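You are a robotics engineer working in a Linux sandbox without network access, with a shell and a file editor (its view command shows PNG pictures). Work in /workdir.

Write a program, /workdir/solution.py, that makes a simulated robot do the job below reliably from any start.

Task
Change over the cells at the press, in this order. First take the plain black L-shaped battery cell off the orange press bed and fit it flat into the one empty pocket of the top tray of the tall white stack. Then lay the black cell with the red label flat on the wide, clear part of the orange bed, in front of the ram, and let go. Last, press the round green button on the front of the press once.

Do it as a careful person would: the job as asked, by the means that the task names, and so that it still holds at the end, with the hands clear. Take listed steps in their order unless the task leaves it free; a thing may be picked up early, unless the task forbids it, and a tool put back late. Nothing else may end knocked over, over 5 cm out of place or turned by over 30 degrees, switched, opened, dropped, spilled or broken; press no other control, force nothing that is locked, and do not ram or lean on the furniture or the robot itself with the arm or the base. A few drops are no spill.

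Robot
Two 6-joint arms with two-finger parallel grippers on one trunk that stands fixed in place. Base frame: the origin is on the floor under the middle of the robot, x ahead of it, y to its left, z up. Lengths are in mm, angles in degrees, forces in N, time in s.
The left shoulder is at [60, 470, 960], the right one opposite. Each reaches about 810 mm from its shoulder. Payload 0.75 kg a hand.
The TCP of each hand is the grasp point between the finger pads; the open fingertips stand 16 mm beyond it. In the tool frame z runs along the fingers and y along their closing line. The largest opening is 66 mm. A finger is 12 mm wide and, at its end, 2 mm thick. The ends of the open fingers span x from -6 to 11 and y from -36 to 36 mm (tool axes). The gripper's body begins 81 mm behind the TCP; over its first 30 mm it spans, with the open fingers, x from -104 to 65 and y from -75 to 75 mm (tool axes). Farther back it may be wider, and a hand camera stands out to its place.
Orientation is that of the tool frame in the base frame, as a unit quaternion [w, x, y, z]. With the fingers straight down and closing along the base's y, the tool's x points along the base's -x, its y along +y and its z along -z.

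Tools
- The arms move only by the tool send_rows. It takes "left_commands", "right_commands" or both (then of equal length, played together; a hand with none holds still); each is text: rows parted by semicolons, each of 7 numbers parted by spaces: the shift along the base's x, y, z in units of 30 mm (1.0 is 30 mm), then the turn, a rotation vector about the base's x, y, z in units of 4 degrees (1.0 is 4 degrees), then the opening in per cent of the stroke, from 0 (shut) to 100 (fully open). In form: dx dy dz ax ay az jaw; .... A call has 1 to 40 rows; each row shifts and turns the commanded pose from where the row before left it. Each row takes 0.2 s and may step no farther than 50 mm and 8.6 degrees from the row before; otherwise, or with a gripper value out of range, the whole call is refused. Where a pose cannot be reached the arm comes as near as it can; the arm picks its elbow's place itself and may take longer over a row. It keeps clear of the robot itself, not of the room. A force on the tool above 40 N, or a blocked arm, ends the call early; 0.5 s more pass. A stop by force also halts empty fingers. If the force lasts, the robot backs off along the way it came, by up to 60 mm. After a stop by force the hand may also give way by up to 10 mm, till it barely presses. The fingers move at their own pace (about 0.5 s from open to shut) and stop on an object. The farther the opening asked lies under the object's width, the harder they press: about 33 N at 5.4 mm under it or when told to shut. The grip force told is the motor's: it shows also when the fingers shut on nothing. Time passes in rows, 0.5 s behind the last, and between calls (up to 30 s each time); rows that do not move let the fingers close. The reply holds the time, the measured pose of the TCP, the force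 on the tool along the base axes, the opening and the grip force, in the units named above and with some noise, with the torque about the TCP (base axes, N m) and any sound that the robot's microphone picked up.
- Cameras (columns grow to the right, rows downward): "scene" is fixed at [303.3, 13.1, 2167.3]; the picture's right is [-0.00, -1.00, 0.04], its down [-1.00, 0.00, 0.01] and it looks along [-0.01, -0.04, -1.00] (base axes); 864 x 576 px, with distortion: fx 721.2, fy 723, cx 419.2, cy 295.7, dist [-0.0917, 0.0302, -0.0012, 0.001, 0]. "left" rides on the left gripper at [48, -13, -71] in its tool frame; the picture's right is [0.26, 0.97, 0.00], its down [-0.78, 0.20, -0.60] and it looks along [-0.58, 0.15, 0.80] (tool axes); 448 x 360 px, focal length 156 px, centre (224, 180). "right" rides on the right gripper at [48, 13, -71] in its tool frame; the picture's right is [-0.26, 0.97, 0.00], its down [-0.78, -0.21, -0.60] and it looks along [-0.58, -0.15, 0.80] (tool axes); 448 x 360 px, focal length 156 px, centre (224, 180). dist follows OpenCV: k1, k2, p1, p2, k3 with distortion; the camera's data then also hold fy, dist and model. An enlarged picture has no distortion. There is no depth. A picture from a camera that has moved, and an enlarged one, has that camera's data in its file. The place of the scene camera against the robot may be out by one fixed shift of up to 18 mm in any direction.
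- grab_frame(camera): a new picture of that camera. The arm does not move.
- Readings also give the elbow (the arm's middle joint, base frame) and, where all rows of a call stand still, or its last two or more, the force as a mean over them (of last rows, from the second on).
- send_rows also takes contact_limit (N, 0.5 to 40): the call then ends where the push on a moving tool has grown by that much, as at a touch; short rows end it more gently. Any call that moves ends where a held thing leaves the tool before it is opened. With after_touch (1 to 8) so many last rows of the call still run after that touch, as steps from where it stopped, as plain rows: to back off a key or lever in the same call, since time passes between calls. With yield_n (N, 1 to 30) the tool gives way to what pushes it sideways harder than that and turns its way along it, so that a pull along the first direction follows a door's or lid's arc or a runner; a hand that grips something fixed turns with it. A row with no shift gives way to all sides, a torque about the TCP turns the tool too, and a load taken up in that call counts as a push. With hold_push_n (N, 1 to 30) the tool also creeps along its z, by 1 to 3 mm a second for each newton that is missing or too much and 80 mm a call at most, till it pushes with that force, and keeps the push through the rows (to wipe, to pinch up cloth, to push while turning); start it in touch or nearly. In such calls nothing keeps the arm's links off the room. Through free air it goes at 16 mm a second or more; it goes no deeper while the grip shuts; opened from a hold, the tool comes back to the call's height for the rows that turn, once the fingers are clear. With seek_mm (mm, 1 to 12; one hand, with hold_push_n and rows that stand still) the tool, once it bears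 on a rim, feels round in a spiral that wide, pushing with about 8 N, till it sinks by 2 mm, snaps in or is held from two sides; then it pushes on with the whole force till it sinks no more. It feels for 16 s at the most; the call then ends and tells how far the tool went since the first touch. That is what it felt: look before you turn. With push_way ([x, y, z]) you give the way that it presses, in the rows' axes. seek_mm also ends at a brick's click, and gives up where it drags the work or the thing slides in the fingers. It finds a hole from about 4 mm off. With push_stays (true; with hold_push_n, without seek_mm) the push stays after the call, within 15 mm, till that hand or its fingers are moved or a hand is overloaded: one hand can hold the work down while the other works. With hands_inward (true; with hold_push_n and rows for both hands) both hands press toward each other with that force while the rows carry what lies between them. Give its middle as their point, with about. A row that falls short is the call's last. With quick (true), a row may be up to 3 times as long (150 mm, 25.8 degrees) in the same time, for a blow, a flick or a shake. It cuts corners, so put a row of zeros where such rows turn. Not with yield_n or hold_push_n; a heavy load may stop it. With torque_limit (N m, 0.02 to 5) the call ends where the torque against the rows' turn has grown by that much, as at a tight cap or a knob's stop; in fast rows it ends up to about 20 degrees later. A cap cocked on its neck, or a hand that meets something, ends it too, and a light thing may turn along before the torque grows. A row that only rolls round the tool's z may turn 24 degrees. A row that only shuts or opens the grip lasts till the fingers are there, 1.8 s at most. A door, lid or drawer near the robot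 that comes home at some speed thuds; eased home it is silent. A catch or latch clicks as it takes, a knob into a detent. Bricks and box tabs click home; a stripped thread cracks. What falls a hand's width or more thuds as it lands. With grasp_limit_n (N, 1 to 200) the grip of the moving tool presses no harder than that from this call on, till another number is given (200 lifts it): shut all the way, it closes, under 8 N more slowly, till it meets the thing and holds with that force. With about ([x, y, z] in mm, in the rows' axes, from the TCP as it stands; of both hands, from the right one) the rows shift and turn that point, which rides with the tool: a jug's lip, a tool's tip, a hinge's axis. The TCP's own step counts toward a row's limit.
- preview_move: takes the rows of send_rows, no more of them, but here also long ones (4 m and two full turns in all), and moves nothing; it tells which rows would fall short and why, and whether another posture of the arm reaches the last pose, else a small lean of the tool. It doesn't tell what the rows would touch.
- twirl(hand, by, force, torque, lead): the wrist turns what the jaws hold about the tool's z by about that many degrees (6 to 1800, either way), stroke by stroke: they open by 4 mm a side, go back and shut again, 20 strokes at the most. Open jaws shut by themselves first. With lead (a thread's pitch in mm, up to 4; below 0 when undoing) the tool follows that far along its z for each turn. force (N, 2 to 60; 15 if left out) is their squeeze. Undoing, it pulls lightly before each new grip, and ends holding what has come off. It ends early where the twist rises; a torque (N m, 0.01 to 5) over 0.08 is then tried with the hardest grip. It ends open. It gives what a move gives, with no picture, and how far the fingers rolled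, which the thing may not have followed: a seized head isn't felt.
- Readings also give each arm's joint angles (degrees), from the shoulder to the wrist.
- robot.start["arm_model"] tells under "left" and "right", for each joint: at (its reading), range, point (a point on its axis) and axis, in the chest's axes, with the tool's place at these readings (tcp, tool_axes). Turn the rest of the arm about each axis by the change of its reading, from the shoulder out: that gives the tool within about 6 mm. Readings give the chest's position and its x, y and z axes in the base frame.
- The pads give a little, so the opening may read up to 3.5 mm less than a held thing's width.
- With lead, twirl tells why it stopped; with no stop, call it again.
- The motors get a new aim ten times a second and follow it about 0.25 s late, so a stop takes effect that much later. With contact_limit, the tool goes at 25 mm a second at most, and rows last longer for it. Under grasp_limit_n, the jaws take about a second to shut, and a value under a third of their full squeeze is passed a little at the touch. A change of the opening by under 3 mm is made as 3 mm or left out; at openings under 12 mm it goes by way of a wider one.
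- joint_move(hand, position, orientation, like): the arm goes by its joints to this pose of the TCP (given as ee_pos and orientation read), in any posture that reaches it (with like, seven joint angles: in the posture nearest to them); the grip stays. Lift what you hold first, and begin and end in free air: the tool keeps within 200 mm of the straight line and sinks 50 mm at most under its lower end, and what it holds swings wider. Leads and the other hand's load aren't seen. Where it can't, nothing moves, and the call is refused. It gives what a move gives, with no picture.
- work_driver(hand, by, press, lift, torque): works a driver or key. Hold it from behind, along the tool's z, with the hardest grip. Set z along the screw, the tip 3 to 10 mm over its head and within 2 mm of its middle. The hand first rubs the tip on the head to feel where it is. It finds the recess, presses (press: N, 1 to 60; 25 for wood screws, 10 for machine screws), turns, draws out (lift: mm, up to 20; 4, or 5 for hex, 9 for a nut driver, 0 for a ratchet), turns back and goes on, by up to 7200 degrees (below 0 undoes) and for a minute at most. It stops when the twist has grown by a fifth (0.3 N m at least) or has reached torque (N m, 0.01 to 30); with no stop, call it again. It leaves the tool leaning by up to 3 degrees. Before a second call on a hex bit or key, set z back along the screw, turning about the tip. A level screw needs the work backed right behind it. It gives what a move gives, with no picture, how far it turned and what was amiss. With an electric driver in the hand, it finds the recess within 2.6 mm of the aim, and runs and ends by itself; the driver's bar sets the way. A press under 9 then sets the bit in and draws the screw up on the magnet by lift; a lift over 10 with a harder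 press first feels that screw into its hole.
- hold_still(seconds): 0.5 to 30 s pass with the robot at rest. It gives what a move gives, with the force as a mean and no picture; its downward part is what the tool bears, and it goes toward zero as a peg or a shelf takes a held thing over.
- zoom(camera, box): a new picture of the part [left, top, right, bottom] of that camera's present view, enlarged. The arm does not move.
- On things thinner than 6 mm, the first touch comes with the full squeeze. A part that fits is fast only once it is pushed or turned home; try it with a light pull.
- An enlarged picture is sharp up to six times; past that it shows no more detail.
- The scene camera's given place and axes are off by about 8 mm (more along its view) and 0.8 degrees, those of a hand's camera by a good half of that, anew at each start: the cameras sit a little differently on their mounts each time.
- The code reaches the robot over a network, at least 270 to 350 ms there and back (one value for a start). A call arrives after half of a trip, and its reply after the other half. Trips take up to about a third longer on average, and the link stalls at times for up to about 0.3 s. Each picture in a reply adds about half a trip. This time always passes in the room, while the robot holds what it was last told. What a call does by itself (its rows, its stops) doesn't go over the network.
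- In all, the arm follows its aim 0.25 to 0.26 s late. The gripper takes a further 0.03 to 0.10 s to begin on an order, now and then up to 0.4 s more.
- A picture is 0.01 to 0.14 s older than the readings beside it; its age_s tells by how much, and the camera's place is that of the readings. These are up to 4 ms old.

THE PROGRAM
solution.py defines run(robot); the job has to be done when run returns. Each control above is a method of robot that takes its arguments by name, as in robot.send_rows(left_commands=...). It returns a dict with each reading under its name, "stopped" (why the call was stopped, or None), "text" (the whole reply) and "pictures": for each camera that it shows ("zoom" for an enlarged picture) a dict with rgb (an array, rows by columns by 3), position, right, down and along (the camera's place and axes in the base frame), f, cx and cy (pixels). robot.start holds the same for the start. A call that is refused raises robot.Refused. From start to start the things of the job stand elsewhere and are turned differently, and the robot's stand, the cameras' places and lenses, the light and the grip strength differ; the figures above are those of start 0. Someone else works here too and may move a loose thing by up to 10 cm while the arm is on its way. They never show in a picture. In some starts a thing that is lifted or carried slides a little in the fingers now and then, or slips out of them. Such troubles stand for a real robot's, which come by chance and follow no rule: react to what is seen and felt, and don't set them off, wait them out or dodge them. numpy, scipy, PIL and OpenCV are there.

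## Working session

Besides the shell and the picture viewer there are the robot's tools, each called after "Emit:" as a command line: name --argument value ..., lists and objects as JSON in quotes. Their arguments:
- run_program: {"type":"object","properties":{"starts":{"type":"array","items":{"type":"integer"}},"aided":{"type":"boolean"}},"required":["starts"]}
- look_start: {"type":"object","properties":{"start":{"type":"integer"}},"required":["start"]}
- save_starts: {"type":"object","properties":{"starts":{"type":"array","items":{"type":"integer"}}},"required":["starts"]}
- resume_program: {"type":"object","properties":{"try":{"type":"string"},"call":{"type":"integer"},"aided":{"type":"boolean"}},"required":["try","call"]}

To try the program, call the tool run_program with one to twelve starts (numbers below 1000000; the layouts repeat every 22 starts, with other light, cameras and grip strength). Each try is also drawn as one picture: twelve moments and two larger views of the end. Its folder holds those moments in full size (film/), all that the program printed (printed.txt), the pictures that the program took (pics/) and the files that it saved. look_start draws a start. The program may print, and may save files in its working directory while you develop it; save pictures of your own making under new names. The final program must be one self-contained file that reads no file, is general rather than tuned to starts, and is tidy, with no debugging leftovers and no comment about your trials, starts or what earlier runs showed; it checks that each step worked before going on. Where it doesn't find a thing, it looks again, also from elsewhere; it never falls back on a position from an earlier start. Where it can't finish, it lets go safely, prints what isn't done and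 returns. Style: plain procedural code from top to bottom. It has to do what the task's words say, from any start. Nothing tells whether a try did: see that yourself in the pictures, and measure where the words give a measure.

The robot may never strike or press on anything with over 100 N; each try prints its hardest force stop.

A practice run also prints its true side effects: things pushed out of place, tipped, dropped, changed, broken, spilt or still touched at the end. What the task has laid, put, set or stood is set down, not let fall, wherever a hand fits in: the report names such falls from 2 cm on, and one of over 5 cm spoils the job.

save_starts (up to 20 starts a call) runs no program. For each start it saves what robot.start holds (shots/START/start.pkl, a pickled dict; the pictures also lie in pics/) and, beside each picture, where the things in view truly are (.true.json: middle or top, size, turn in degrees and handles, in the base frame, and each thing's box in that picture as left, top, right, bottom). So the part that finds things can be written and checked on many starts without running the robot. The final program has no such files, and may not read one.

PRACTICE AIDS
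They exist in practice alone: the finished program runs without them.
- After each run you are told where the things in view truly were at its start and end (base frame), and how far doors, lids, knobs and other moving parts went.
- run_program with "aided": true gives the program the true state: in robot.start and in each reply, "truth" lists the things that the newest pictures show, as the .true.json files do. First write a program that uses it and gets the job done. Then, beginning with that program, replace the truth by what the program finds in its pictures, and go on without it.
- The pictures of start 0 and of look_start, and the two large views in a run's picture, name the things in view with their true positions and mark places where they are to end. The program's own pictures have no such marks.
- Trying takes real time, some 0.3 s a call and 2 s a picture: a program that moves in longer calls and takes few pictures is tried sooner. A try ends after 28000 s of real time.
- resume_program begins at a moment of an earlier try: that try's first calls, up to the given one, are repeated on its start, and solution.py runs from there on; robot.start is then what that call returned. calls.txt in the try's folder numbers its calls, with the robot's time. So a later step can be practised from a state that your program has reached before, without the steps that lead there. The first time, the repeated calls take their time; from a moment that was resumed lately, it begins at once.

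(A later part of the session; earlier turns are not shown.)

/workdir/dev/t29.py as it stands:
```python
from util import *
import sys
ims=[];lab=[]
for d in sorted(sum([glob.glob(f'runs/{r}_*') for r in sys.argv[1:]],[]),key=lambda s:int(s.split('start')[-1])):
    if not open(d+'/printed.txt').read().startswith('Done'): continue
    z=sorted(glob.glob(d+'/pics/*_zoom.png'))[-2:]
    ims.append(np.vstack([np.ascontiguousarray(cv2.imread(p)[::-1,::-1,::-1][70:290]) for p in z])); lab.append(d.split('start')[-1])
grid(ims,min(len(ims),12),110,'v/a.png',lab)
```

```bash
cd /workdir; sed -n 760,1056p solution.py
```

```text
    return clearance(arm, apply(raised(cell, 8), tips)) < 2


def plan_grip(arm, cell, targets, picture, ground, failed):
    """Choose how to hold the cell across its long arm, so that the hand has reach and room at
    both ends and the fingertips come down on free ground. Returns the cost, the hand's pose in
    the cell's frame, the opening to come down with, the target and the choice made."""
    free, plans = ground_map(picture, ground["name"]), []
    for flip in (0, 180):
        for lean in (0, 8, -8, 15, -15, 22, 28, -22):
            lift = TIP_HALF_WIDTH * abs(np.sin(np.radians(lean)))
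            grip = hand_pose(GRIP_POINT + [0, 0, lift], flip, lean)
            arrival, target = min((strain(arm, posture(arm, raised(place, 10) @ grip)) + rank, rank)
                                  for rank, place in enumerate(targets))
            for aside in (0, -4.5, 4.5, -9, 9):
                opening = min(STROKE, GRIP_WIDTH + 12 + 2 * abs(aside))
                tips = fingertips(aside, opening)
                blocked = np.mean(probe(picture, free, cell, tips) < -0.5)
                blocked += ground["name"] == "bed" and obstructed(arm, cell, tips)
                start, choice = pose([0, aside, 0]) @ grip, (flip, lean, aside)
                cost = (strain(arm, posture(arm, raised(cell, 10) @ start)) + arrival + 20 * blocked
                        + ((lean - 5) / 15) ** 2 + abs(aside) / 9 + 6 * failed.count(choice))
                plans.append((cost, start, opening, targets[target], choice))
    return min(plans, key=lambda plan: plan[0])


def lack_of_room(arm, cell):
    """How far a cell has to slide across its long arm till both fingertips have room beside it."""
    tips = fingertips(0, GRIP_WIDTH + 12)
    return next((way for way in (0, 10, -10, 20, -20) if not obstructed(arm, cell, tips + [0, way, 0])), 0)


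def slide(arm, cell, grip, ground, way):
    """Press the shut fingertips on a cell's face and draw it across its long arm."""
    grip = pose([0, GRIP_POINT[1] - grip[1, 3], 0]) @ grip
    travel(arm, raised(cell @ grip, HOVER))
    picture = look(arm)
    fix(arm, picture, ground)
    cell = track_cell(picture, ground, cell)
    if cell is not None:
        arm["opening"] = 0
        for across, height in ((0, 12), (0, -3), (way + 6 * np.sign(way), -3)):
            if move(arm, raised(cell @ pose([0, across, 0]) @ grip, height), touch=height < 0):
                break
        move(arm, raised(true_pose(arm), HOVER))
        set_opening(arm, STROKE)


def pick(arm, cell, grip, opening, ground):
    """Bring the fingertips down on the ground beside the cell, grip it and lift it.
    Returns the cell's pose in the hand, or None with the hand empty and clear."""
    stopped = travel(arm, raised(cell @ grip, HOVER))
    settled, stalled, depth = False, False, 0
    for _ in range(9):
        picture = look(arm)
        fix(arm, picture, ground)
        cell = track_cell(picture, ground, cell)
        if stopped or cell is None:
            break
        along, across, above = apply(inv(cell), true_pose(arm)[:3, 3]) - grip[:3, 3]
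        lined_up = abs(along) < 7 and abs(across) < 4
        settled = lined_up and above < (4 if stalled else -0.5)
        if settled or (depth and above + depth > 12):
            break
        depth = min(depth + 2, 7) if lined_up and above < 18 else 0
        arm["opening"], level = opening, read_pose(arm)[2, 3]
        stopped = move(arm, raised(cell @ grip, -depth or 10), touch=depth > 0)
        stalled = depth > 0 and level - read_pose(arm)[2, 3] < 0.5
    if settled:
        move(arm, true_pose(arm))
        held = inv(true_pose(arm)) @ cell @ pose([0, grip[1, 3] - GRIP_POINT[1], 0])
        set_opening(arm, 0)
        if holding(arm):
            move(arm, raised(true_pose(arm), HOVER))
        if holding(arm):
            return held
    let_go(arm)
    return None


def let_go(arm):
    """Open a little where the hand is, lift it clear and open it fully."""
    if arm["opening"] < GRIP_WIDTH:
        set_opening(arm, GRIP_WIDTH + 4)
    move(arm, raised(true_pose(arm), 12), raised(true_pose(arm), HOVER))
    set_opening(arm, STROKE)


def look_with_cell(arm, ground, held):
    """Measure the hand's pose over the ground; returns the cell's pose in the hand."""
    picture, tool = look(arm), true_pose(arm)
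    image, edges = contrast(picture, ground["name"]), outline(CELL, *CELL_RIMS)
    near, far = (fit(picture, image, edges, tool @ held, doubt)
                 for doubt in ([3, 1.5, 0.7, 1, 1.5, 1], [8, 1.5, 2, 1, 6, 1]))
    cell, share, count = far if far[1] > near[1] + 0.25 else near
    if share > 0.55 and count > 25:
        held = inv(tool) @ cell
    hide(picture, apply(tool @ held, CELL_HULL), 1.5)
    fix(arm, picture, ground)
    return held


def put(arm, held, target, ground):
    """Carry the cell over the target, line it up, set it down and let go.
    Returns False if it left the fingers before that."""
    recall(arm, ground)
    travel(arm, raised(target, HOVER) @ inv(held))
    stalled = False
    for step in range(12):
        if not holding(arm):
            break
        held = look_with_cell(arm, ground, held)
        miss = difference(target, true_pose(arm) @ held)
        off = max(norm(miss[:2]), norm(miss[3:5]) / 2.5, abs(miss[5])) / ground["slack"] / (1 + step / 8)
        if miss[2] < (4.5 if stalled else 2.5) and off < 2:
            break
        down, level = (miss[2] < 18 and off < 1) or step > 9, read_pose(arm)[2, 3]
        move(arm, raised(target, -1.5 if down else 12) @ inv(held), touch=down)
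        stalled = down and level - read_pose(arm)[2, 3] < 0.5
    kept = holding(arm)
    let_go(arm)
    return kept


def lies_in_pocket(cell, pocket):
    corners = apply(inv(pocket) @ cell, np.c_[CELL, 0 * CELL[:, 0]])
    return abs(corners[:, :2] - CELL).max() < 5.5 and corners[:, 2].max() < 2.2


def lies_on_bed(cell, spot):
    corners = apply(inv(spot) @ cell, np.c_[CELL, 0 * CELL[:, 0]])
    return abs(corners[:, :2]).max() < CLEAR_REACH and corners[:, 2].max() < 4


def transfer(arm, labelled, grounds, goal, targets, lies_right):
    """Move a cell to one of the targets on the goal's ground, until it is seen to lie right."""
    ground, cell, failed, slides = None, None, [], 0
    for tries_left in range(12, -1, -1):
        ground, cell, picture = locate(arm, grounds, labelled, ground, cell)
        if cell is None:
            return False
        if ground is goal and lies_right(cell, targets[0]):
            return True
        cost, grip, opening, target, choice = plan_grip(arm, cell, targets, picture, ground, failed)
        if cost > 60 or not tries_left:
            return False
        way = lack_of_room(arm, cell) if ground["name"] == "bed" and slides < 3 else 0
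        if way:
            slide(arm, cell, grip, ground, way)
            slides += 1
            continue
        held = pick(arm, cell, grip, opening, ground)
        if held is None:
            failed.append(choice)
        else:
            ground, cell = (goal, target) if put(arm, held, target, goal) else (None, None)


# ---------------------------------------------------------------- the button

def look_at(arm, points):
    """An enlarged picture of the hand's camera round points in the room."""
    eye = true_pose(arm) @ arm["mount"]
    picture = take(arm["robot"], arm["hand"], apply(inv(eye), points))
    picture["eye"] = eye
    return picture


def measure_button(arm, guess):
    """The pose of the green disc near a guess, or None."""
    picture = look_at(arm, apply(guess, [[x, y, 0] for x in (-42, 42) for y in (-42, 42)]))
    outward = np.array([[np.cos(angle), np.sin(angle), 0] for angle in np.radians(range(0, 360, 8))])
    rim = BUTTON_RADIUS * outward
    rough, score = search(picture, "button", [(rim[:, :2], 1, -1)], guess, 30, 0)
    rough[:3, :3] = guess[:3, :3]
    edges = rim, rim, np.cross([0, 0, 1], outward), outward
    face, share, _ = fit(picture, -contrast(picture, "button"), edges, rough, [3, 3, 3, 0.3, 0.3, 0.1])
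    return face if score > 0.4 and share > 0.6 else None


def read_counter(arm, face):
    """Which parts of the press's stroke counter are lit, at two pixels a millimetre."""
    low, high = COUNTER
    x, y = np.meshgrid(np.arange(low[0], high[0], 0.5), np.arange(low[1], high[1], 0.5), indexing="ij")
    points = apply(face, np.dstack([x, y, 0 * x + low[2]]))
    picture = look_at(arm, points.reshape(-1, 3))
    red = sample(picture["rgb"], pixels(picture, apply(inv(picture["eye"]), points)))[..., 0]
    return (red > max(120, 0.75 * np.percentile(red, 98))).astype(np.uint8)


def counter_changed(before, after):
    """Whether a digit has changed, however the two views are laid on each other."""
    def unmatched(first, second):
        return int(np.sum(first > cv2.dilate(second, np.ones((3, 3), np.uint8))))

    shifted = [np.roll(after, (x, y), (0, 1)) for x in range(-6, 7) for y in range(-8, 9)]
    least = min(unmatched(before, other) + unmatched(other, before) for other in shifted)
    return min(before.sum(), after.sum()) > 100 and least > 15


def before_button(face, distance):
    """The hand with the leading corner of its fingertips this far before the button's middle."""
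    lean = np.radians(abs(BUTTON_LEAN))
    corner = TIP_HALF_WIDTH * np.array([np.cos(lean), 0, -np.sin(lean)])
    return face @ hand_pose([0, 0, distance] - corner, 0, BUTTON_LEAN)


def face_button(arm, face):
    """Line the open fingers up before the button near a guess; returns its pose, or None."""
    for step in range(7):
        face = measure_button(arm, face)
        if face is None:
            break
        if norm(difference(true_pose(arm), before_button(face, STANDOFF))[:3]) < 1 + step / 2:
            return face
        move(arm, before_button(face, STANDOFF))
    return None


def tap(arm, face, depth):
    """Ease the fingertips in and take them off in one quick row, so that the button cannot chatter."""
    move(arm, before_button(face, 6))
    outward = np.append(face[:3, 2], [0, 0, 0])
    way = difference(before_button(face, -depth), true_pose(arm)) @ outward
    count = int(abs(way) / PRESS_PACE) + 1
    send(arm, [-way / count * outward] * count + [(FULL_PACE - 1) * outward, np.zeros(6)])
    arm["lead"] = np.zeros(6)


def push_button(arm, face, depth):
    """Push with the shut fingertips; returns whether the press clicked or counted."""
    set_opening(arm, 0)
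    count, arm["sounds"] = read_counter(arm, face), ""
    tap(arm, face, depth)
    move(arm, before_button(face, STANDOFF))
    answered = counter_changed(count, read_counter(arm, face)) or "click" in arm["sounds"]
    set_opening(arm, STROKE)
    return answered


def press_button(arm, bed):
    """Press the green button, and come again only if that failed. The hand comes down close
    before it, since farther back the wrist would meet the robot's own trunk."""
    expected = bed["pose"] @ pose(BUTTON, [0, -90, 0])
    for distance, depth in ((40, 6), (32, 8), (46, 10), (36, 12)):
        travel(arm, before_button(expected, distance))
        face = face_button(arm, expected)
        done = face is not None and push_button(arm, face, depth)
        move(arm, raised(before_button(expected, 46), 50))
        if done:
            return True
    return False


# ---------------------------------------------------------------- the job

def change_over(left, right, obstacles):
    """Do the three steps in their order; returns what is not done, or None."""
    park(left)
    park(right)
    bed = survey(left, find_bed)
    if not bed:
        return "all three steps, as the press bed was not found"
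    obstacles += [(bed["pose"], *box) for box in PRESS_BOXES]
    tray = survey(left, find_tray)
    tray = tray and visit_tray(left, tray)
    if not tray:
        return "all three steps, as the empty pocket was not found"
    obstacles.append((tray["pose"], *STACK_BOX))
    bench = {"name": "bench", "pose": work_area("bench"), "reach": WORK_REACH}

    pocket = tray["pose"] @ pose(tray["pocket"])
    calibrate_camera(left, tray, pocket[:3, 3])
    if not transfer(left, False, [bed, tray, bench], tray, [pocket], lies_in_pocket):
        return "all three steps, as the plain cell could not be brought into its pocket"
    park(left)

    spot = bed["pose"] @ pose(CLEAR_SPOT)
    spots = [yawed(spot, yaw) for yaw in (-90, 0, 180, 90)]
    if not visit_bed(right, bed):
        return "the red-label cell and the button, as the right hand did not find the bed"
    calibrate_camera(right, bed, spot[:3, 3])
    if not transfer(right, True, [bench, bed], bed, spots, lies_on_bed):
        return "the red-label cell and the button, as the cell could not be laid on the bed"

    if not press_button(right, bed):
        return "the green button, as it was not found or the press did not answer to it"
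    return None


def run(robot):
    obstacles = []
    left, right = make_arm(robot, "left", obstacles), make_arm(robot, "right", obstacles)
    missing = change_over(left, right, obstacles)
    park(left)
    park(right)
    print(f"Not done: {missing}." if missing else "Done.")
```

Emit:
run_program --starts '[142,143,144,145,146,147,148,149,150,151]'

```text
start 142: the program ran to its end; ended at 196 s after 71 calls; force stops 0; side effects: none; picture: runs/085_start142/film.png
truly, at the start (base frame, mm): battery cell middle [417.0, 66.0, 877.0], turned -16.0 degrees; top tray middle right pocket top [429.0, 251.0, 860.0], turned -89.0 degrees; red-flagged battery cell middle [390.0, -290.0, 762.0], turned -90.0 degrees; orange press bed top [425.0, 48.0, 875.0], turned -90.0 degrees; green press button middle [368.0, -60.0, 836.0], slid to -0.0 (shut 0.0, open 3.0); cell tabs middle [457.0, 93.0, 878.0], turned to 18.0 degrees (shut 0.0, open 20.0); cell tabs middle [368.0, 219.0, 863.0], turned to 12.7 degrees (shut 0.0, open 20.0); battery cell middle [330.0, 249.0, 862.0], turned -89.0 degrees; press ram middle [529.0, 0.0, 931.0], slid to 0.0 (shut 0.0, open 10.0); press power switch middle [348.0, -70.0, 789.0], turned to 22.0 degrees (shut -22.0, open 22.0); battery cell middle [528.0, 253.0, 862.0], turned -89.0 degrees; cell tray middle [426.0, 313.0, 861.0], turned -89.0 degrees; cell tray middle [426.0, 313.0, 852.0], turned -89.0 degrees; cell tabs middle [364.0, 343.0, 863.0], turned to 17.4 degrees (shut 0.0, open 20.0); cell tray middle [426.0, 313.0, 842.0], turned -89.0 degrees; cell tabs middle [565.0, 223.0, 863.0], turned to 16.5 degrees (shut 0.0, open 20.0)
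truly, at the end (base frame, mm): battery cell middle [428.0, 49.0, 877.0], turned -96.0 degrees; top tray middle right pocket top [429.0, 251.0, 860.0], turned -89.0 degrees; red-flagged battery cell middle [390.0, -290.0, 762.0], turned -90.0 degrees; orange press bed top [425.0, 48.0, 875.0], turned -90.0 degrees; green press button middle [368.0, -60.0, 836.0], slid to -0.0 (shut 0.0, open 3.0); battery cell middle [327.0, 372.0, 862.0], turned -89.0 degrees; battery cell middle [426.0, 375.0, 862.0], turned -88.0 degrees; cell tabs middle [364.0, 343.0, 863.0], turned to 17.4 degrees (shut 0.0, open 20.0); cell tabs middle [463.0, 345.0, 863.0], turned to 17.4 degrees (shut 0.0, open 20.0); cell tray middle [426.0, 313.0, 861.0], turned -89.0 degrees; cell tray middle [426.0, 313.0, 852.0], turned -89.0 degrees; battery cell middle [525.0, 377.0, 862.0], turned -89.0 degrees; cell tray middle [426.0, 313.0, 842.0], turned -89.0 degrees; cell tray middle [426.0, 313.0, 833.0], turned -89.0 degrees; cell tray middle [426.0, 313.0, 823.0], turned -89.0 degrees; cell tray middle [426.0, 313.0, 814.0], turned -89.0 degrees
truly, parts that move: green press button slides from 0 (shut) to 3 (open) mm: -0 at the start, -0 to -0 on the way, -0 at the end; cell tabs turns from 0 (shut) to 20 (open) degrees: 18 at the start, 18 to 18 on the way, 18 at the end; cell tabs turns from 0 (shut) to 20 (open) degrees: 12.7 at the start, 12.7 to 12.7 on the way, 12.7 at the end; press ram slides from 0 (shut) to 10 (open) mm: 0 at the start, 0 to 0 on the way, 0 at the end; press power switch turns from -22 (shut) to 22 (open) degrees: 22 at the start, 22 to 22 on the way, 22 at the end; cell tabs turns from 0 (shut) to 20 (open) degrees: 17.4 at the start, 17.4 to 17.4 on the way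, 17.4 at the end; cell tabs turns from 0 (shut) to 20 (open) degrees: 16.5 at the start, 16.5 to 16.5 on the way, 16.5 at the end; cell tabs turns from 0 (shut) to 20 (open) degrees: 17.4 at the start, 17.4 to 17.4 on the way, 17.4 at the end
Not done: all three steps, as the plain cell could not be brought into its pocket.

start 143: the program ran to its end; ended at 194 s after 79 calls; force stops 0; side effects: none; picture: runs/085_start143/film.png
truly, at the start (base frame, mm): battery cell middle [415.0, 53.0, 877.0], turned -115.0 degrees; top tray middle right pocket top [429.0, 251.0, 860.0], turned -89.0 degrees; red-flagged battery cell middle [390.0, -290.0, 762.0], turned -90.0 degrees; orange press bed top [425.0, 48.0, 875.0], turned -90.0 degrees; green press button middle [368.0, -60.0, 836.0], slid to -0.0 (shut 0.0, open 3.0); cell tabs middle [436.0, 9.0, 878.0], turned to 18.0 degrees (shut 0.0, open 20.0); press power switch middle [348.0, -70.0, 789.0], turned to 22.0 degrees (shut -22.0, open 22.0); battery cell middle [330.0, 249.0, 862.0], turned -89.0 degrees; cell tabs middle [368.0, 219.0, 863.0], turned to 12.7 degrees (shut 0.0, open 20.0); press ram middle [529.0, 0.0, 931.0], slid to 0.0 (shut 0.0, open 10.0); cell tabs middle [364.0, 343.0, 863.0], turned to 17.4 degrees (shut 0.0, open 20.0); cell tabs middle [427.0, -321.0, 762.0], turned to -0.0 degrees (shut 0.0, open 20.0); battery cell middle [327.0, 372.0, 862.0], turned -89.0 degrees; cell tray middle [426.0, 313.0, 861.0], turned -89.0 degrees; cell tray middle [426.0, 313.0, 852.0], turned -89.0 degrees; cell tray middle [426.0, 313.0, 842.0], turned -89.0 degrees
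truly, at the end (base frame, mm): battery cell middle [428.0, 252.0, 862.0], turned -89.0 degrees; top tray middle right pocket top [430.0, 252.0, 860.0], turned -89.0 degrees; red-flagged battery cell middle [424.0, 46.0, 877.0], turned -90.0 degrees; orange press bed top [425.0, 48.0, 875.0], turned -90.0 degrees; green press button middle [368.0, -60.0, 836.0], slid to -0.0 (shut 0.0, open 3.0); battery cell middle [327.0, 373.0, 862.0], turned -88.0 degrees; battery cell middle [426.0, 376.0, 862.0], turned -88.0 degrees; cell tabs middle [365.0, 344.0, 863.0], turned to 17.4 degrees (shut 0.0, open 20.0); cell tabs middle [464.0, 346.0, 863.0], turned to 17.4 degrees (shut 0.0, open 20.0); cell tray middle [427.0, 314.0, 861.0], turned -89.0 degrees; cell tray middle [428.0, 313.0, 852.0], turned -88.0 degrees; battery cell middle [524.0, 378.0, 862.0], turned -88.0 degrees; cell tray middle [427.0, 313.0, 842.0], turned -88.0 degrees; cell tray middle [426.0, 313.0, 833.0], turned -89.0 degrees; cell tray middle [426.0, 313.0, 823.0], turned -89.0 degrees; digital caliper middle [393.0, -390.0, 763.0], turned -167.0 degrees
truly, parts that move: green press button slides from 0 (shut) to 3 (open) mm: -0 at the start, -0 to -0 on the way, -0 at the end; cell tabs turns from 0 (shut) to 20 (open) degrees: 18 at the start, 18 to 18 on the way, 18 at the end; press power switch turns from -22 (shut) to 22 (open) degrees: 22 at the start, 22 to 22 on the way, 22 at the end; cell tabs turns from 0 (shut) to 20 (open) degrees: 12.7 at the start, 12.7 to 12.7 on the way, 12.7 at the end; press ram slides from 0 (shut) to 10 (open) mm: 0 at the start, 0 to 0 on the way, 0 at the end; cell tabs turns from 0 (shut) to 20 (open) degrees: 17.4 at the start, 17.4 to 17.4 on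 the way, 17.4 at the end; cell tabs turns from 0 (shut) to 20 (open) degrees: -0 at the start, -0 to -0 on the way, -0 at the end; cell tabs turns from 0 (shut) to 20 (open) degrees: 17.4 at the start, 17.4 to 17.4 on the way, 17.4 at the end
Done.

start 144: the program ran to its end; ended at 209 s after 89 calls; force stops 0; side effects: none; picture: runs/085_start144/film.png
truly, at the start (base frame, mm): battery cell middle [424.0, 54.0, 877.0], turned 12.0 degrees; top tray middle right pocket top [429.0, 251.0, 860.0], turned -89.0 degrees; red-flagged battery cell middle [390.0, -290.0, 762.0], turned -90.0 degrees; orange press bed top [425.0, 48.0, 875.0], turned -90.0 degrees; green press button middle [368.0, -60.0, 836.0], slid to -0.0 (shut 0.0, open 3.0); cell tabs middle [368.0, 219.0, 863.0], turned to 12.7 degrees (shut 0.0, open 20.0); battery cell middle [330.0, 249.0, 862.0], turned -89.0 degrees; cell tabs middle [447.0, 96.0, 878.0], turned to 18.0 degrees (shut 0.0, open 20.0); cell tabs middle [364.0, 343.0, 863.0], turned to 17.4 degrees (shut 0.0, open 20.0); cell tray middle [426.0, 313.0, 861.0], turned -89.0 degrees; counter reset button middle [371.0, -8.0, 836.0], slid to -0.0 (shut 0.0, open 2.0); cell tray middle [426.0, 313.0, 852.0], turned -89.0 degrees; battery cell middle [327.0, 372.0, 862.0], turned -89.0 degrees; cell tray middle [426.0, 313.0, 842.0], turned -89.0 degrees; press power switch middle [348.0, -70.0, 789.0], turned to 22.0 degrees (shut -22.0, open 22.0); cell tray middle [426.0, 313.0, 833.0], turned -89.0 degrees
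truly, at the end (base frame, mm): battery cell middle [428.0, 251.0, 862.0], turned -89.0 degrees; top tray middle right pocket top [429.0, 251.0, 860.0], turned -89.0 degrees; red-flagged battery cell middle [427.0, 46.0, 877.0], turned -90.0 degrees; orange press bed top [425.0, 48.0, 875.0], turned -90.0 degrees; green press button middle [368.0, -60.0, 836.0], slid to -0.0 (shut 0.0, open 3.0); battery cell middle [326.0, 374.0, 862.0], turned -89.0 degrees; battery cell middle [425.0, 375.0, 862.0], turned -89.0 degrees; cell tabs middle [364.0, 343.0, 863.0], turned to 17.4 degrees (shut 0.0, open 20.0); cell tabs middle [463.0, 345.0, 863.0], turned to 17.3 degrees (shut 0.0, open 20.0); cell tray middle [427.0, 313.0, 861.0], turned -89.0 degrees; battery cell middle [524.0, 377.0, 862.0], turned -89.0 degrees; cell tray middle [428.0, 312.0, 852.0], turned -88.0 degrees; cell tray middle [427.0, 313.0, 842.0], turned -89.0 degrees; cell tray middle [426.0, 312.0, 833.0], turned -89.0 degrees; digital caliper middle [393.0, -390.0, 763.0], turned -167.0 degrees; cell tray middle [426.0, 313.0, 823.0], turned -89.0 degrees
truly, parts that move: green press button slides from 0 (shut) to 3 (open) mm: -0 at the start, -0 to -0 on the way, -0 at the end; cell tabs turns from 0 (shut) to 20 (open) degrees: 12.7 at the start, 12.7 to 12.7 on the way, 12.7 at the end; cell tabs turns from 0 (shut) to 20 (open) degrees: 18 at the start, 18 to 18 on the way, 18 at the end; cell tabs turns from 0 (shut) to 20 (open) degrees: 17.4 at the start, 17.4 to 17.4 on the way, 17.4 at the end; counter reset button slides from 0 (shut) to 2 (open) mm: -0 at the start, -0 to -0 on the way, -0 at the end; press power switch turns from -22 (shut) to 22 (open) degrees: 22 at the start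, 22 to 22 on the way, 22 at the end; press ram slides from 0 (shut) to 10 (open) mm: 0 at the start, 0 to 0 on the way, 0 at the end; cell tabs turns from 0 (shut) to 20 (open) degrees: 17.4 at the start, 17.4 to 17.4 on the way, 17.4 at the end
Done.

start 145: the program ran to its end; ended at 208 s after 85 calls; force stops 0; side effects: none; picture: runs/085_start145/film.png
truly, at the start (base frame, mm): battery cell middle [405.0, 38.0, 877.0], turned 25.0 degrees; red-flagged battery cell middle [390.0, -290.0, 762.0], turned -90.0 degrees; orange press bed top [425.0, 48.0, 875.0], turned -90.0 degrees; green press button middle [368.0, -60.0, 836.0], slid to -0.0 (shut 0.0, open 3.0); cell tabs middle [418.0, 84.0, 878.0], turned to 18.0 degrees (shut 0.0, open 20.0); cell tabs middle [368.0, 219.0, 863.0], turned to 12.7 degrees (shut 0.0, open 20.0); battery cell middle [330.0, 249.0, 862.0], turned -89.0 degrees; press ram middle [529.0, 0.0, 931.0], slid to 0.0 (shut 0.0, open 10.0); press power switch middle [348.0, -70.0, 789.0], turned to 22.0 degrees (shut -22.0, open 22.0); cell tray middle [426.0, 313.0, 861.0], turned -89.0 degrees; battery cell middle [527.0, 253.0, 862.0], turned -89.0 degrees; cell tabs middle [364.0, 343.0, 863.0], turned to 17.4 degrees (shut 0.0, open 20.0); cell tray middle [426.0, 313.0, 852.0], turned -89.0 degrees; cell tray middle [426.0, 313.0, 842.0], turned -89.0 degrees; cell tray middle [426.0, 313.0, 833.0], turned -89.0 degrees; battery cell middle [327.0, 373.0, 862.0], turned -88.0 degrees
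truly, at the end (base frame, mm): battery cell middle [429.0, 251.0, 862.0], turned -89.0 degrees; top tray middle right pocket top [429.0, 251.0, 860.0], turned -88.0 degrees; red-flagged battery cell middle [424.0, 48.0, 877.0], turned -90.0 degrees; orange press bed top [425.0, 48.0, 875.0], turned -90.0 degrees; green press button middle [368.0, -60.0, 836.0], slid to -0.0 (shut 0.0, open 3.0); battery cell middle [327.0, 372.0, 862.0], turned -88.0 degrees; battery cell middle [426.0, 375.0, 862.0], turned -88.0 degrees; cell tabs middle [365.0, 342.0, 863.0], turned to 17.4 degrees (shut 0.0, open 20.0); cell tabs middle [464.0, 345.0, 863.0], turned to 17.4 degrees (shut 0.0, open 20.0); cell tray middle [427.0, 313.0, 861.0], turned -88.0 degrees; battery cell middle [525.0, 377.0, 862.0], turned -89.0 degrees; cell tray middle [426.0, 313.0, 852.0], turned -89.0 degrees; cell tray middle [426.0, 313.0, 842.0], turned -89.0 degrees; cell tray middle [426.0, 313.0, 833.0], turned -89.0 degrees; cell tray middle [426.0, 313.0, 823.0], turned -89.0 degrees; cell tray middle [426.0, 313.0, 814.0], turned -89.0 degrees
truly, parts that move: green press button slides from 0 (shut) to 3 (open) mm: -0 at the start, -0 to -0 on the way, -0 at the end; cell tabs turns from 0 (shut) to 20 (open) degrees: 18 at the start, 18 to 18 on the way, 18 at the end; cell tabs turns from 0 (shut) to 20 (open) degrees: 12.7 at the start, 12.7 to 12.7 on the way, 12.7 at the end; press ram slides from 0 (shut) to 10 (open) mm: 0 at the start, 0 to 0 on the way, 0 at the end; press power switch turns from -22 (shut) to 22 (open) degrees: 22 at the start, 22 to 22 on the way, 22 at the end; cell tabs turns from 0 (shut) to 20 (open) degrees: 17.4 at the start, 17.4 to 17.4 on the way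, 17.4 at the end; cell tabs turns from 0 (shut) to 20 (open) degrees: 17.4 at the start, 17.4 to 17.4 on the way, 17.4 at the end; cell tabs turns from 0 (shut) to 20 (open) degrees: 17.4 at the start, 17.4 to 17.4 on the way, 17.4 at the end
Done.

start 146: the program ran to its end; ended at 213 s after 88 calls; force stops 0; side effects: none; picture: runs/085_start146/film.png
truly, at the start (base frame, mm): battery cell middle [432.0, 38.0, 877.0], turned -110.0 degrees; top tray middle right pocket top [429.0, 251.0, 860.0], turned -89.0 degrees; red-flagged battery cell middle [390.0, -290.0, 762.0], turned -90.0 degrees; orange press bed top [425.0, 48.0, 875.0], turned -90.0 degrees; green press button middle [368.0, -60.0, 836.0], slid to -0.0 (shut 0.0, open 3.0); cell tabs middle [368.0, 219.0, 863.0], turned to 12.7 degrees (shut 0.0, open 20.0); battery cell middle [330.0, 249.0, 862.0], turned -89.0 degrees; cell tabs middle [456.0, -4.0, 878.0], turned to 18.0 degrees (shut 0.0, open 20.0); press ram middle [529.0, 0.0, 931.0], slid to 0.0 (shut 0.0, open 10.0); press power switch middle [348.0, -70.0, 789.0], turned to 22.0 degrees (shut -22.0, open 22.0); cell tray middle [426.0, 313.0, 861.0], turned -89.0 degrees; cell tabs middle [364.0, 343.0, 863.0], turned to 17.4 degrees (shut 0.0, open 20.0); cell tray middle [426.0, 313.0, 852.0], turned -89.0 degrees; battery cell middle [528.0, 253.0, 862.0], turned -89.0 degrees; cell tray middle [426.0, 313.0, 842.0], turned -89.0 degrees; battery cell middle [327.0, 372.0, 862.0], turned -89.0 degrees
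truly, at the end (base frame, mm): battery cell middle [428.0, 251.0, 862.0], turned -89.0 degrees; top tray middle right pocket top [430.0, 251.0, 860.0], turned -89.0 degrees; red-flagged battery cell middle [426.0, 48.0, 877.0], turned -90.0 degrees; orange press bed top [425.0, 48.0, 875.0], turned -90.0 degrees; green press button middle [368.0, -60.0, 836.0], slid to -0.0 (shut 0.0, open 3.0); battery cell middle [327.0, 373.0, 862.0], turned -89.0 degrees; battery cell middle [426.0, 375.0, 862.0], turned -89.0 degrees; cell tabs middle [365.0, 343.0, 863.0], turned to 17.4 degrees (shut 0.0, open 20.0); cell tabs middle [464.0, 345.0, 863.0], turned to 17.3 degrees (shut 0.0, open 20.0); cell tray middle [427.0, 313.0, 861.0], turned -89.0 degrees; battery cell middle [525.0, 377.0, 862.0], turned -89.0 degrees; cell tray middle [427.0, 313.0, 852.0], turned -88.0 degrees; cell tray middle [426.0, 313.0, 842.0], turned -89.0 degrees; cell tray middle [426.0, 313.0, 833.0], turned -89.0 degrees; cell tray middle [426.0, 313.0, 823.0], turned -89.0 degrees; cell tray middle [426.0, 313.0, 814.0], turned -89.0 degrees
truly, parts that move: green press button slides from 0 (shut) to 3 (open) mm: -0 at the start, -0 to -0 on the way, -0 at the end; cell tabs turns from 0 (shut) to 20 (open) degrees: 12.7 at the start, 12.7 to 12.7 on the way, 12.7 at the end; cell tabs turns from 0 (shut) to 20 (open) degrees: 18 at the start, 18 to 18 on the way, 18 at the end; press ram slides from 0 (shut) to 10 (open) mm: 0 at the start, 0 to 0 on the way, 0 at the end; press power switch turns from -22 (shut) to 22 (open) degrees: 22 at the start, 22 to 22 on the way, 22 at the end; cell tabs turns from 0 (shut) to 20 (open) degrees: 17.4 at the start, 17.4 to 17.4 on the way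, 17.4 at the end; cell tabs turns from 0 (shut) to 20 (open) degrees: 17.4 at the start, 17.4 to 17.4 on the way, 17.4 at the end; counter reset button slides from 0 (shut) to 2 (open) mm: -0 at the start, -0 to -0 on the way, -0 at the end
Done.

start 147: the program ran to its end; ended at 199 s after 85 calls; force stops 0; side effects: none; picture: runs/085_start147/film.png
truly, at the start (base frame, mm): battery cell middle [427.0, 64.0, 877.0], turned -113.0 degrees; top tray middle right pocket top [429.0, 251.0, 860.0], turned -89.0 degrees; red-flagged battery cell middle [390.0, -290.0, 762.0], turned -90.0 degrees; orange press bed top [425.0, 48.0, 875.0], turned -90.0 degrees; green press button middle [368.0, -60.0, 836.0], slid to -0.0 (shut 0.0, open 3.0); battery cell middle [330.0, 249.0, 862.0], turned -89.0 degrees; cell tabs middle [449.0, 21.0, 878.0], turned to 18.0 degrees (shut 0.0, open 20.0); press ram middle [529.0, 0.0, 931.0], slid to 0.0 (shut 0.0, open 10.0); press power switch middle [348.0, -70.0, 789.0], turned to 22.0 degrees (shut -22.0, open 22.0); cell tabs middle [364.0, 343.0, 863.0], turned to 17.4 degrees (shut 0.0, open 20.0); battery cell middle [327.0, 372.0, 862.0], turned -89.0 degrees; cell tray middle [426.0, 313.0, 861.0], turned -89.0 degrees; cell tray middle [426.0, 313.0, 852.0], turned -89.0 degrees; cell tray middle [426.0, 313.0, 842.0], turned -89.0 degrees; cell tray middle [426.0, 313.0, 833.0], turned -89.0 degrees; battery cell middle [528.0, 253.0, 862.0], turned -89.0 degrees
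truly, at the end (base frame, mm): battery cell middle [428.0, 253.0, 862.0], turned -89.0 degrees; top tray middle right pocket top [430.0, 251.0, 860.0], turned -89.0 degrees; red-flagged battery cell middle [423.0, 48.0, 877.0], turned -90.0 degrees; orange press bed top [425.0, 48.0, 875.0], turned -90.0 degrees; green press button middle [368.0, -60.0, 836.0], slid to -0.0 (shut 0.0, open 3.0); battery cell middle [327.0, 373.0, 862.0], turned -89.0 degrees; battery cell middle [426.0, 375.0, 862.0], turned -88.0 degrees; cell tabs middle [365.0, 343.0, 863.0], turned to 17.4 degrees (shut 0.0, open 20.0); cell tabs middle [464.0, 346.0, 863.0], turned to 17.4 degrees (shut 0.0, open 20.0); cell tray middle [427.0, 313.0, 861.0], turned -89.0 degrees; battery cell middle [525.0, 377.0, 862.0], turned -89.0 degrees; cell tray middle [428.0, 313.0, 852.0], turned -88.0 degrees; cell tray middle [427.0, 313.0, 842.0], turned -88.0 degrees; cell tray middle [426.0, 313.0, 833.0], turned -89.0 degrees; cell tray middle [426.0, 313.0, 823.0], turned -89.0 degrees; cell tray middle [426.0, 313.0, 814.0], turned -89.0 degrees
truly, parts that move: green press button slides from 0 (shut) to 3 (open) mm: -0 at the start, -0 to -0 on the way, -0 at the end; cell tabs turns from 0 (shut) to 20 (open) degrees: 18 at the start, 18 to 18 on the way, 18 at the end; press ram slides from 0 (shut) to 10 (open) mm: 0 at the start, 0 to 0 on the way, 0 at the end; press power switch turns from -22 (shut) to 22 (open) degrees: 22 at the start, 22 to 22 on the way, 22 at the end; cell tabs turns from 0 (shut) to 20 (open) degrees: 17.4 at the start, 17.4 to 17.4 on the way, 17.4 at the end; cell tabs turns from 0 (shut) to 20 (open) degrees: 17.4 at the start, 17.4 to 17.4 on the way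, 17.4 at the end; cell tabs turns from 0 (shut) to 20 (open) degrees: 12.7 at the start, 12.7 to 12.7 on the way, 12.7 at the end; cell tabs turns from 0 (shut) to 20 (open) degrees: 16.5 at the start, 16.4 to 16.5 on the way, 16.4 at the end
Done.

start 148: the program ran to its end; ended at 207 s after 82 calls; force stops 0; side effects: none; picture: runs/085_start148/film.png
truly, at the start (base frame, mm): battery cell middle [421.0, 62.0, 877.0], turned -7.0 degrees; top tray middle right pocket top [429.0, 251.0, 860.0], turned -89.0 degrees; red-flagged battery cell middle [390.0, -290.0, 762.0], turned -90.0 degrees; orange press bed top [425.0, 48.0, 875.0], turned -90.0 degrees; green press button middle [368.0, -60.0, 836.0], slid to -0.0 (shut 0.0, open 3.0); cell tabs middle [368.0, 219.0, 863.0], turned to 12.7 degrees (shut 0.0, open 20.0); cell tabs middle [456.0, 95.0, 878.0], turned to 18.0 degrees (shut 0.0, open 20.0); battery cell middle [330.0, 249.0, 862.0], turned -89.0 degrees; press ram middle [529.0, 0.0, 931.0], slid to 0.0 (shut 0.0, open 10.0); cell tray middle [426.0, 313.0, 861.0], turned -89.0 degrees; cell tabs middle [364.0, 343.0, 863.0], turned to 17.4 degrees (shut 0.0, open 20.0); cell tray middle [426.0, 313.0, 852.0], turned -89.0 degrees; battery cell middle [528.0, 253.0, 862.0], turned -89.0 degrees; cell tray middle [426.0, 313.0, 842.0], turned -89.0 degrees; battery cell middle [327.0, 372.0, 862.0], turned -89.0 degrees; cell tray middle [426.0, 313.0, 833.0], turned -89.0 degrees
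truly, at the end (base frame, mm): battery cell middle [429.0, 250.0, 862.0], turned -89.0 degrees; top tray middle right pocket top [430.0, 250.0, 860.0], turned -88.0 degrees; red-flagged battery cell middle [425.0, 46.0, 877.0], turned -90.0 degrees; orange press bed top [425.0, 48.0, 875.0], turned -90.0 degrees; green press button middle [368.0, -60.0, 836.0], slid to -0.0 (shut 0.0, open 3.0); battery cell middle [328.0, 372.0, 862.0], turned -88.0 degrees; battery cell middle [426.0, 374.0, 862.0], turned -88.0 degrees; cell tabs middle [365.0, 342.0, 863.0], turned to 17.4 degrees (shut 0.0, open 20.0); cell tabs middle [464.0, 345.0, 863.0], turned to 17.4 degrees (shut 0.0, open 20.0); cell tray middle [427.0, 312.0, 861.0], turned -88.0 degrees; cell tray middle [427.0, 312.0, 852.0], turned -88.0 degrees; battery cell middle [525.0, 377.0, 862.0], turned -89.0 degrees; cell tray middle [426.0, 313.0, 842.0], turned -89.0 degrees; cell tray middle [426.0, 312.0, 833.0], turned -89.0 degrees; cell tray middle [426.0, 313.0, 823.0], turned -89.0 degrees; cell tray middle [426.0, 313.0, 814.0], turned -89.0 degrees
truly, parts that move: green press button slides from 0 (shut) to 3 (open) mm: -0 at the start, -0 to -0 on the way, -0 at the end; cell tabs turns from 0 (shut) to 20 (open) degrees: 12.7 at the start, 12.7 to 12.7 on the way, 12.7 at the end; cell tabs turns from 0 (shut) to 20 (open) degrees: 18 at the start, 18 to 18 on the way, 18 at the end; press ram slides from 0 (shut) to 10 (open) mm: 0 at the start, 0 to 0 on the way, 0 at the end; cell tabs turns from 0 (shut) to 20 (open) degrees: 17.4 at the start, 17.4 to 17.4 on the way, 17.4 at the end; cell tabs turns from 0 (shut) to 20 (open) degrees: 17.4 at the start, 17.4 to 17.4 on the way, 17.4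 at the end; press power switch turns from -22 (shut) to 22 (open) degrees: 22 at the start, 22 to 22 on the way, 22 at the end; cell tabs turns from 0 (shut) to 20 (open) degrees: 17.4 at the start, 17.4 to 17.4 on the way, 17.4 at the end
Done.

start 149: the program ran to its end; ended at 200 s after 81 calls; force stops 0; side effects: none; picture: runs/085_start149/film.png
truly, at the start (base frame, mm): battery cell middle [440.0, 56.0, 877.0], turned -153.0 degrees; top tray middle right pocket top [429.0, 251.0, 860.0], turned -89.0 degrees; red-flagged battery cell middle [390.0, -290.0, 762.0], turned -90.0 degrees; orange press bed top [425.0, 48.0, 875.0], turned -90.0 degrees; green press button middle [368.0, -60.0, 836.0], slid to -0.0 (shut 0.0, open 3.0); cell tabs middle [368.0, 219.0, 863.0], turned to 12.7 degrees (shut 0.0, open 20.0); battery cell middle [330.0, 249.0, 862.0], turned -89.0 degrees; cell tabs middle [429.0, 9.0, 878.0], turned to 18.0 degrees (shut 0.0, open 20.0); press power switch middle [348.0, -70.0, 789.0], turned to 22.0 degrees (shut -22.0, open 22.0); cell tabs middle [364.0, 343.0, 863.0], turned to 17.4 degrees (shut 0.0, open 20.0); press ram middle [529.0, 0.0, 931.0], slid to 0.0 (shut 0.0, open 10.0); cell tray middle [426.0, 313.0, 861.0], turned -89.0 degrees; cell tray middle [426.0, 313.0, 852.0], turned -89.0 degrees; battery cell middle [327.0, 373.0, 862.0], turned -88.0 degrees; cell tray middle [426.0, 313.0, 842.0], turned -89.0 degrees; cell tray middle [426.0, 313.0, 833.0], turned -89.0 degrees
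truly, at the end (base frame, mm): battery cell middle [429.0, 251.0, 862.0], turned -89.0 degrees; top tray middle right pocket top [430.0, 251.0, 860.0], turned -89.0 degrees; red-flagged battery cell middle [424.0, 42.0, 877.0], turned -90.0 degrees; orange press bed top [425.0, 48.0, 875.0], turned -90.0 degrees; green press button middle [368.0, -60.0, 836.0], slid to -0.0 (shut 0.0, open 3.0); battery cell middle [328.0, 373.0, 862.0], turned -89.0 degrees; battery cell middle [427.0, 375.0, 862.0], turned -88.0 degrees; cell tabs middle [365.0, 343.0, 863.0], turned to 17.4 degrees (shut 0.0, open 20.0); cell tabs middle [465.0, 346.0, 863.0], turned to 17.4 degrees (shut 0.0, open 20.0); battery cell middle [525.0, 378.0, 862.0], turned -89.0 degrees; cell tray middle [428.0, 313.0, 861.0], turned -89.0 degrees; digital caliper middle [393.0, -389.0, 763.0], turned -167.0 degrees; cell tray middle [427.0, 313.0, 852.0], turned -89.0 degrees; cell tray middle [426.0, 313.0, 842.0], turned -89.0 degrees; caliper thumb wheel middle [439.0, -384.0, 766.0], turned to 38.2 degrees (shut 0.0, open 360.0); cell tray middle [426.0, 313.0, 833.0], turned -89.0 degrees
truly, parts that move: green press button slides from 0 (shut) to 3 (open) mm: -0 at the start, -0 to -0 on the way, -0 at the end; cell tabs turns from 0 (shut) to 20 (open) degrees: 12.7 at the start, 12.7 to 12.7 on the way, 12.7 at the end; cell tabs turns from 0 (shut) to 20 (open) degrees: 18 at the start, 18 to 18 on the way, 18 at the end; press power switch turns from -22 (shut) to 22 (open) degrees: 22 at the start, 22 to 22 on the way, 22 at the end; cell tabs turns from 0 (shut) to 20 (open) degrees: 17.4 at the start, 17.4 to 17.4 on the way, 17.4 at the end; press ram slides from 0 (shut) to 10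 (open) mm: 0 at the start, 0 to 0 on the way, 0 at the end; cell tabs turns from 0 (shut) to 20 (open) degrees: 17.4 at the start, -0 to 17.4 on the way, 17.4 at the end; cell tabs turns from 0 (shut) to 20 (open) degrees: 17.4 at the start, 17.4 to 17.4 on the way, 17.4 at the end
Done.

start 150: the program ran to its end; ended at 196 s after 83 calls; force stops 0; side effects: none; picture: runs/085_start150/film.png
truly, at the start (base frame, mm): battery cell middle [410.0, 39.0, 877.0], turned -115.0 degrees; red-flagged battery cell middle [390.0, -290.0, 762.0], turned -90.0 degrees; orange press bed top [425.0, 48.0, 875.0], turned -90.0 degrees; green press button middle [368.0, -60.0, 836.0], slid to -0.0 (shut 0.0, open 3.0); cell tabs middle [368.0, 219.0, 863.0], turned to 12.7 degrees (shut 0.0, open 20.0); battery cell middle [330.0, 249.0, 862.0], turned -89.0 degrees; cell tabs middle [431.0, -5.0, 878.0], turned to 18.0 degrees (shut 0.0, open 20.0); counter reset button middle [371.0, -8.0, 836.0], slid to -0.0 (shut 0.0, open 2.0); press ram middle [529.0, 0.0, 931.0], slid to 0.0 (shut 0.0, open 10.0); cell tray middle [426.0, 313.0, 861.0], turned -89.0 degrees; cell tabs middle [364.0, 343.0, 863.0], turned to 17.4 degrees (shut 0.0, open 20.0); cell tray middle [426.0, 313.0, 852.0], turned -89.0 degrees; battery cell middle [528.0, 253.0, 862.0], turned -89.0 degrees; cell tray middle [426.0, 313.0, 842.0], turned -89.0 degrees; cell tray middle [426.0, 313.0, 833.0], turned -89.0 degrees; battery cell middle [327.0, 372.0, 862.0], turned -89.0 degrees
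truly, at the end (base frame, mm): battery cell middle [430.0, 252.0, 862.0], turned -88.0 degrees; top tray middle right pocket top [430.0, 251.0, 860.0], turned -89.0 degrees; red-flagged battery cell middle [424.0, 49.0, 877.0], turned -90.0 degrees; orange press bed top [425.0, 48.0, 875.0], turned -90.0 degrees; green press button middle [368.0, -60.0, 836.0], slid to -0.0 (shut 0.0, open 3.0); battery cell middle [328.0, 372.0, 862.0], turned -88.0 degrees; battery cell middle [427.0, 375.0, 862.0], turned -88.0 degrees; cell tabs middle [366.0, 342.0, 863.0], turned to 17.4 degrees (shut 0.0, open 20.0); cell tabs middle [465.0, 345.0, 863.0], turned to 17.4 degrees (shut 0.0, open 20.0); cell tray middle [427.0, 313.0, 861.0], turned -89.0 degrees; cell tray middle [427.0, 313.0, 852.0], turned -89.0 degrees; battery cell middle [526.0, 377.0, 862.0], turned -89.0 degrees; cell tray middle [426.0, 313.0, 842.0], turned -89.0 degrees; cell tray middle [426.0, 313.0, 833.0], turned -89.0 degrees; cell tray middle [426.0, 313.0, 823.0], turned -89.0 degrees; cell tray middle [426.0, 313.0, 814.0], turned -89.0 degrees
truly, parts that move: green press button slides from 0 (shut) to 3 (open) mm: -0 at the start, -0 to -0 on the way, -0 at the end; cell tabs turns from 0 (shut) to 20 (open) degrees: 12.7 at the start, 12.7 to 12.7 on the way, 12.7 at the end; cell tabs turns from 0 (shut) to 20 (open) degrees: 18 at the start, 18 to 18 on the way, 18 at the end; counter reset button slides from 0 (shut) to 2 (open) mm: -0 at the start, -0 to -0 on the way, -0 at the end; press ram slides from 0 (shut) to 10 (open) mm: 0 at the start, 0 to 0 on the way, 0 at the end; cell tabs turns from 0 (shut) to 20 (open) degrees: 17.4 at the start, 17.4 to 17.4 on the way, 17.4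 at the end; press power switch turns from -22 (shut) to 22 (open) degrees: 22 at the start, 22 to 22 on the way, 22 at the end; cell tabs turns from 0 (shut) to 20 (open) degrees: 17.4 at the start, 17.4 to 17.4 on the way, 17.4 at the end
Done.

start 151: the program ran to its end; ended at 208 s after 87 calls; force stops 0; side effects: none; picture: runs/085_start151/film.png
truly, at the start (base frame, mm): battery cell middle [425.0, 41.0, 877.0], turned -146.0 degrees; top tray middle right pocket top [429.0, 251.0, 860.0], turned -89.0 degrees; red-flagged battery cell middle [390.0, -290.0, 762.0], turned -90.0 degrees; orange press bed top [425.0, 48.0, 875.0], turned -90.0 degrees; green press button middle [368.0, -60.0, 836.0], slid to -0.0 (shut 0.0, open 3.0); cell tabs middle [368.0, 219.0, 863.0], turned to 12.7 degrees (shut 0.0, open 20.0); battery cell middle [330.0, 249.0, 862.0], turned -89.0 degrees; cell tabs middle [420.0, -7.0, 878.0], turned to 18.0 degrees (shut 0.0, open 20.0); cell tabs middle [364.0, 343.0, 863.0], turned to 17.4 degrees (shut 0.0, open 20.0); cell tray middle [426.0, 313.0, 861.0], turned -89.0 degrees; counter reset button middle [371.0, -8.0, 836.0], slid to -0.0 (shut 0.0, open 2.0); cell tray middle [426.0, 313.0, 852.0], turned -89.0 degrees; press ram middle [529.0, 0.0, 931.0], slid to 0.0 (shut 0.0, open 10.0); battery cell middle [327.0, 372.0, 862.0], turned -89.0 degrees; cell tray middle [426.0, 313.0, 842.0], turned -89.0 degrees; battery cell middle [528.0, 253.0, 862.0], turned -89.0 degrees
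truly, at the end (base frame, mm): battery cell middle [428.0, 252.0, 862.0], turned -89.0 degrees; top tray middle right pocket top [430.0, 251.0, 860.0], turned -89.0 degrees; red-flagged battery cell middle [426.0, 45.0, 877.0], turned -90.0 degrees; orange press bed top [425.0, 48.0, 875.0], turned -90.0 degrees; green press button middle [368.0, -60.0, 836.0], slid to -0.0 (shut 0.0, open 3.0); battery cell middle [328.0, 372.0, 862.0], turned -89.0 degrees; battery cell middle [426.0, 375.0, 862.0], turned -88.0 degrees; cell tabs middle [365.0, 343.0, 863.0], turned to 17.3 degrees (shut 0.0, open 20.0); cell tabs middle [464.0, 345.0, 863.0], turned to 17.3 degrees (shut 0.0, open 20.0); cell tray middle [427.0, 313.0, 861.0], turned -89.0 degrees; battery cell middle [525.0, 377.0, 862.0], turned -89.0 degrees; cell tray middle [427.0, 312.0, 852.0], turned -88.0 degrees; cell tray middle [426.0, 313.0, 842.0], turned -89.0 degrees; digital caliper middle [393.0, -390.0, 763.0], turned -167.0 degrees; cell tray middle [426.0, 313.0, 833.0], turned -89.0 degrees; cell tray middle [426.0, 313.0, 823.0], turned -89.0 degrees
truly, parts that move: green press button slides from 0 (shut) to 3 (open) mm: -0 at the start, -0 to -0 on the way, -0 at the end; cell tabs turns from 0 (shut) to 20 (open) degrees: 12.7 at the start, 12.7 to 12.7 on the way, 12.7 at the end; cell tabs turns from 0 (shut) to 20 (open) degrees: 18 at the start, 18 to 18 on the way, 18 at the end; cell tabs turns from 0 (shut) to 20 (open) degrees: 17.4 at the start, 17.4 to 17.4 on the way, 17.4 at the end; counter reset button slides from 0 (shut) to 2 (open) mm: -0 at the start, -0 to -0 on the way, -0 at the end; press ram slides from 0 (shut) to 10 (open) mm: 0 at the start, 0 to 0 on the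 way, 0 at the end; cell tabs turns from 0 (shut) to 20 (open) degrees: 17.4 at the start, 17.4 to 17.4 on the way, 17.4 at the end; press power switch turns from -22 (shut) to 22 (open) degrees: 22 at the start, 22 to 22 on the way, 22 at the end
Done.
```

```bash
cd /workdir; python3 dev/t29.py 085; awk '{printf "%s", substr($4,1,1)}' runs/085_start142/calls.txt; echo; cut -c1-200 runs/085_start142/calls.txt; ls runs/085_start142/pics | wc -l
```

```text
sszzszszszszszszszszssssssssszzszszszszszsszzszszszszszsszzszszszszszss
1 5.7 s send_rows
2 11.1 s send_rows
3 11.4 s zoom
4 11.9 s zoom
5 17.1 s send_rows
6 17.4 s zoom
7 22.9 s send_rows
8 23.1 s zoom
9 29.7 s send_rows
10 30.0 s zoom
11 39.3 s send_rows
12 39.6 s zoom
13 47.7 s send_rows
14 48.0 s zoom
15 50.2 s send_rows
16 50.5 s zoom
17 52.7 s send_rows
18 53.0 s zoom
19 55.2 s send_rows
20 55.5 s zoom
21 57.8 s send_rows
22 59.4 s send_rows
23 61.5 s send_rows
24 70.6 s send_rows
25 73.2 s send_rows
26 74.8 s send_rows
27 77.0 s send_rows
28 78.6 s send_rows
29 87.1 s send_rows
30 87.4 s zoom
31 88.9 s zoom
32 93.6 s send_rows
33 93.9 s zoom
34 99.0 s send_rows
35 99.3 s zoom
36 102.6 s send_rows
37 102.9 s zoom
38 107.9 s send_rows
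39 108.2 s zoom
40 111.5 s send_rows
41 111.8 s zoom
42 121.2 s send_rows
43 123.2 s send_rows
44 123.5 s zoom
45 124.9 s zoom
46 129.6 s send_rows
47 129.9 s zoom
48 135.0 s send_rows
49 135.3 s zoom
50 138.6 s send_rows
51 138.9 s zoom
52 144.1 s send_rows
53 144.4 s zoom
54 147.7 s send_rows
55 148.0 s zoom
56 157.4 s send_rows
57 159.4 s send_rows
58 159.7 s zoom
59 161.3 s zoom
60 166.1 s send_rows
61 166.4 s zoom
62 171.5 s send_rows
63 171.8 s zoom
64 175.2 s send_rows
65 175.5 s zoom
66 180.6 s send_rows
67 180.9 s zoom
68 184.1 s send_rows
69 184.4 s zoom
70 193.9 s send_rows
71 195.9 s send_rows
68
```

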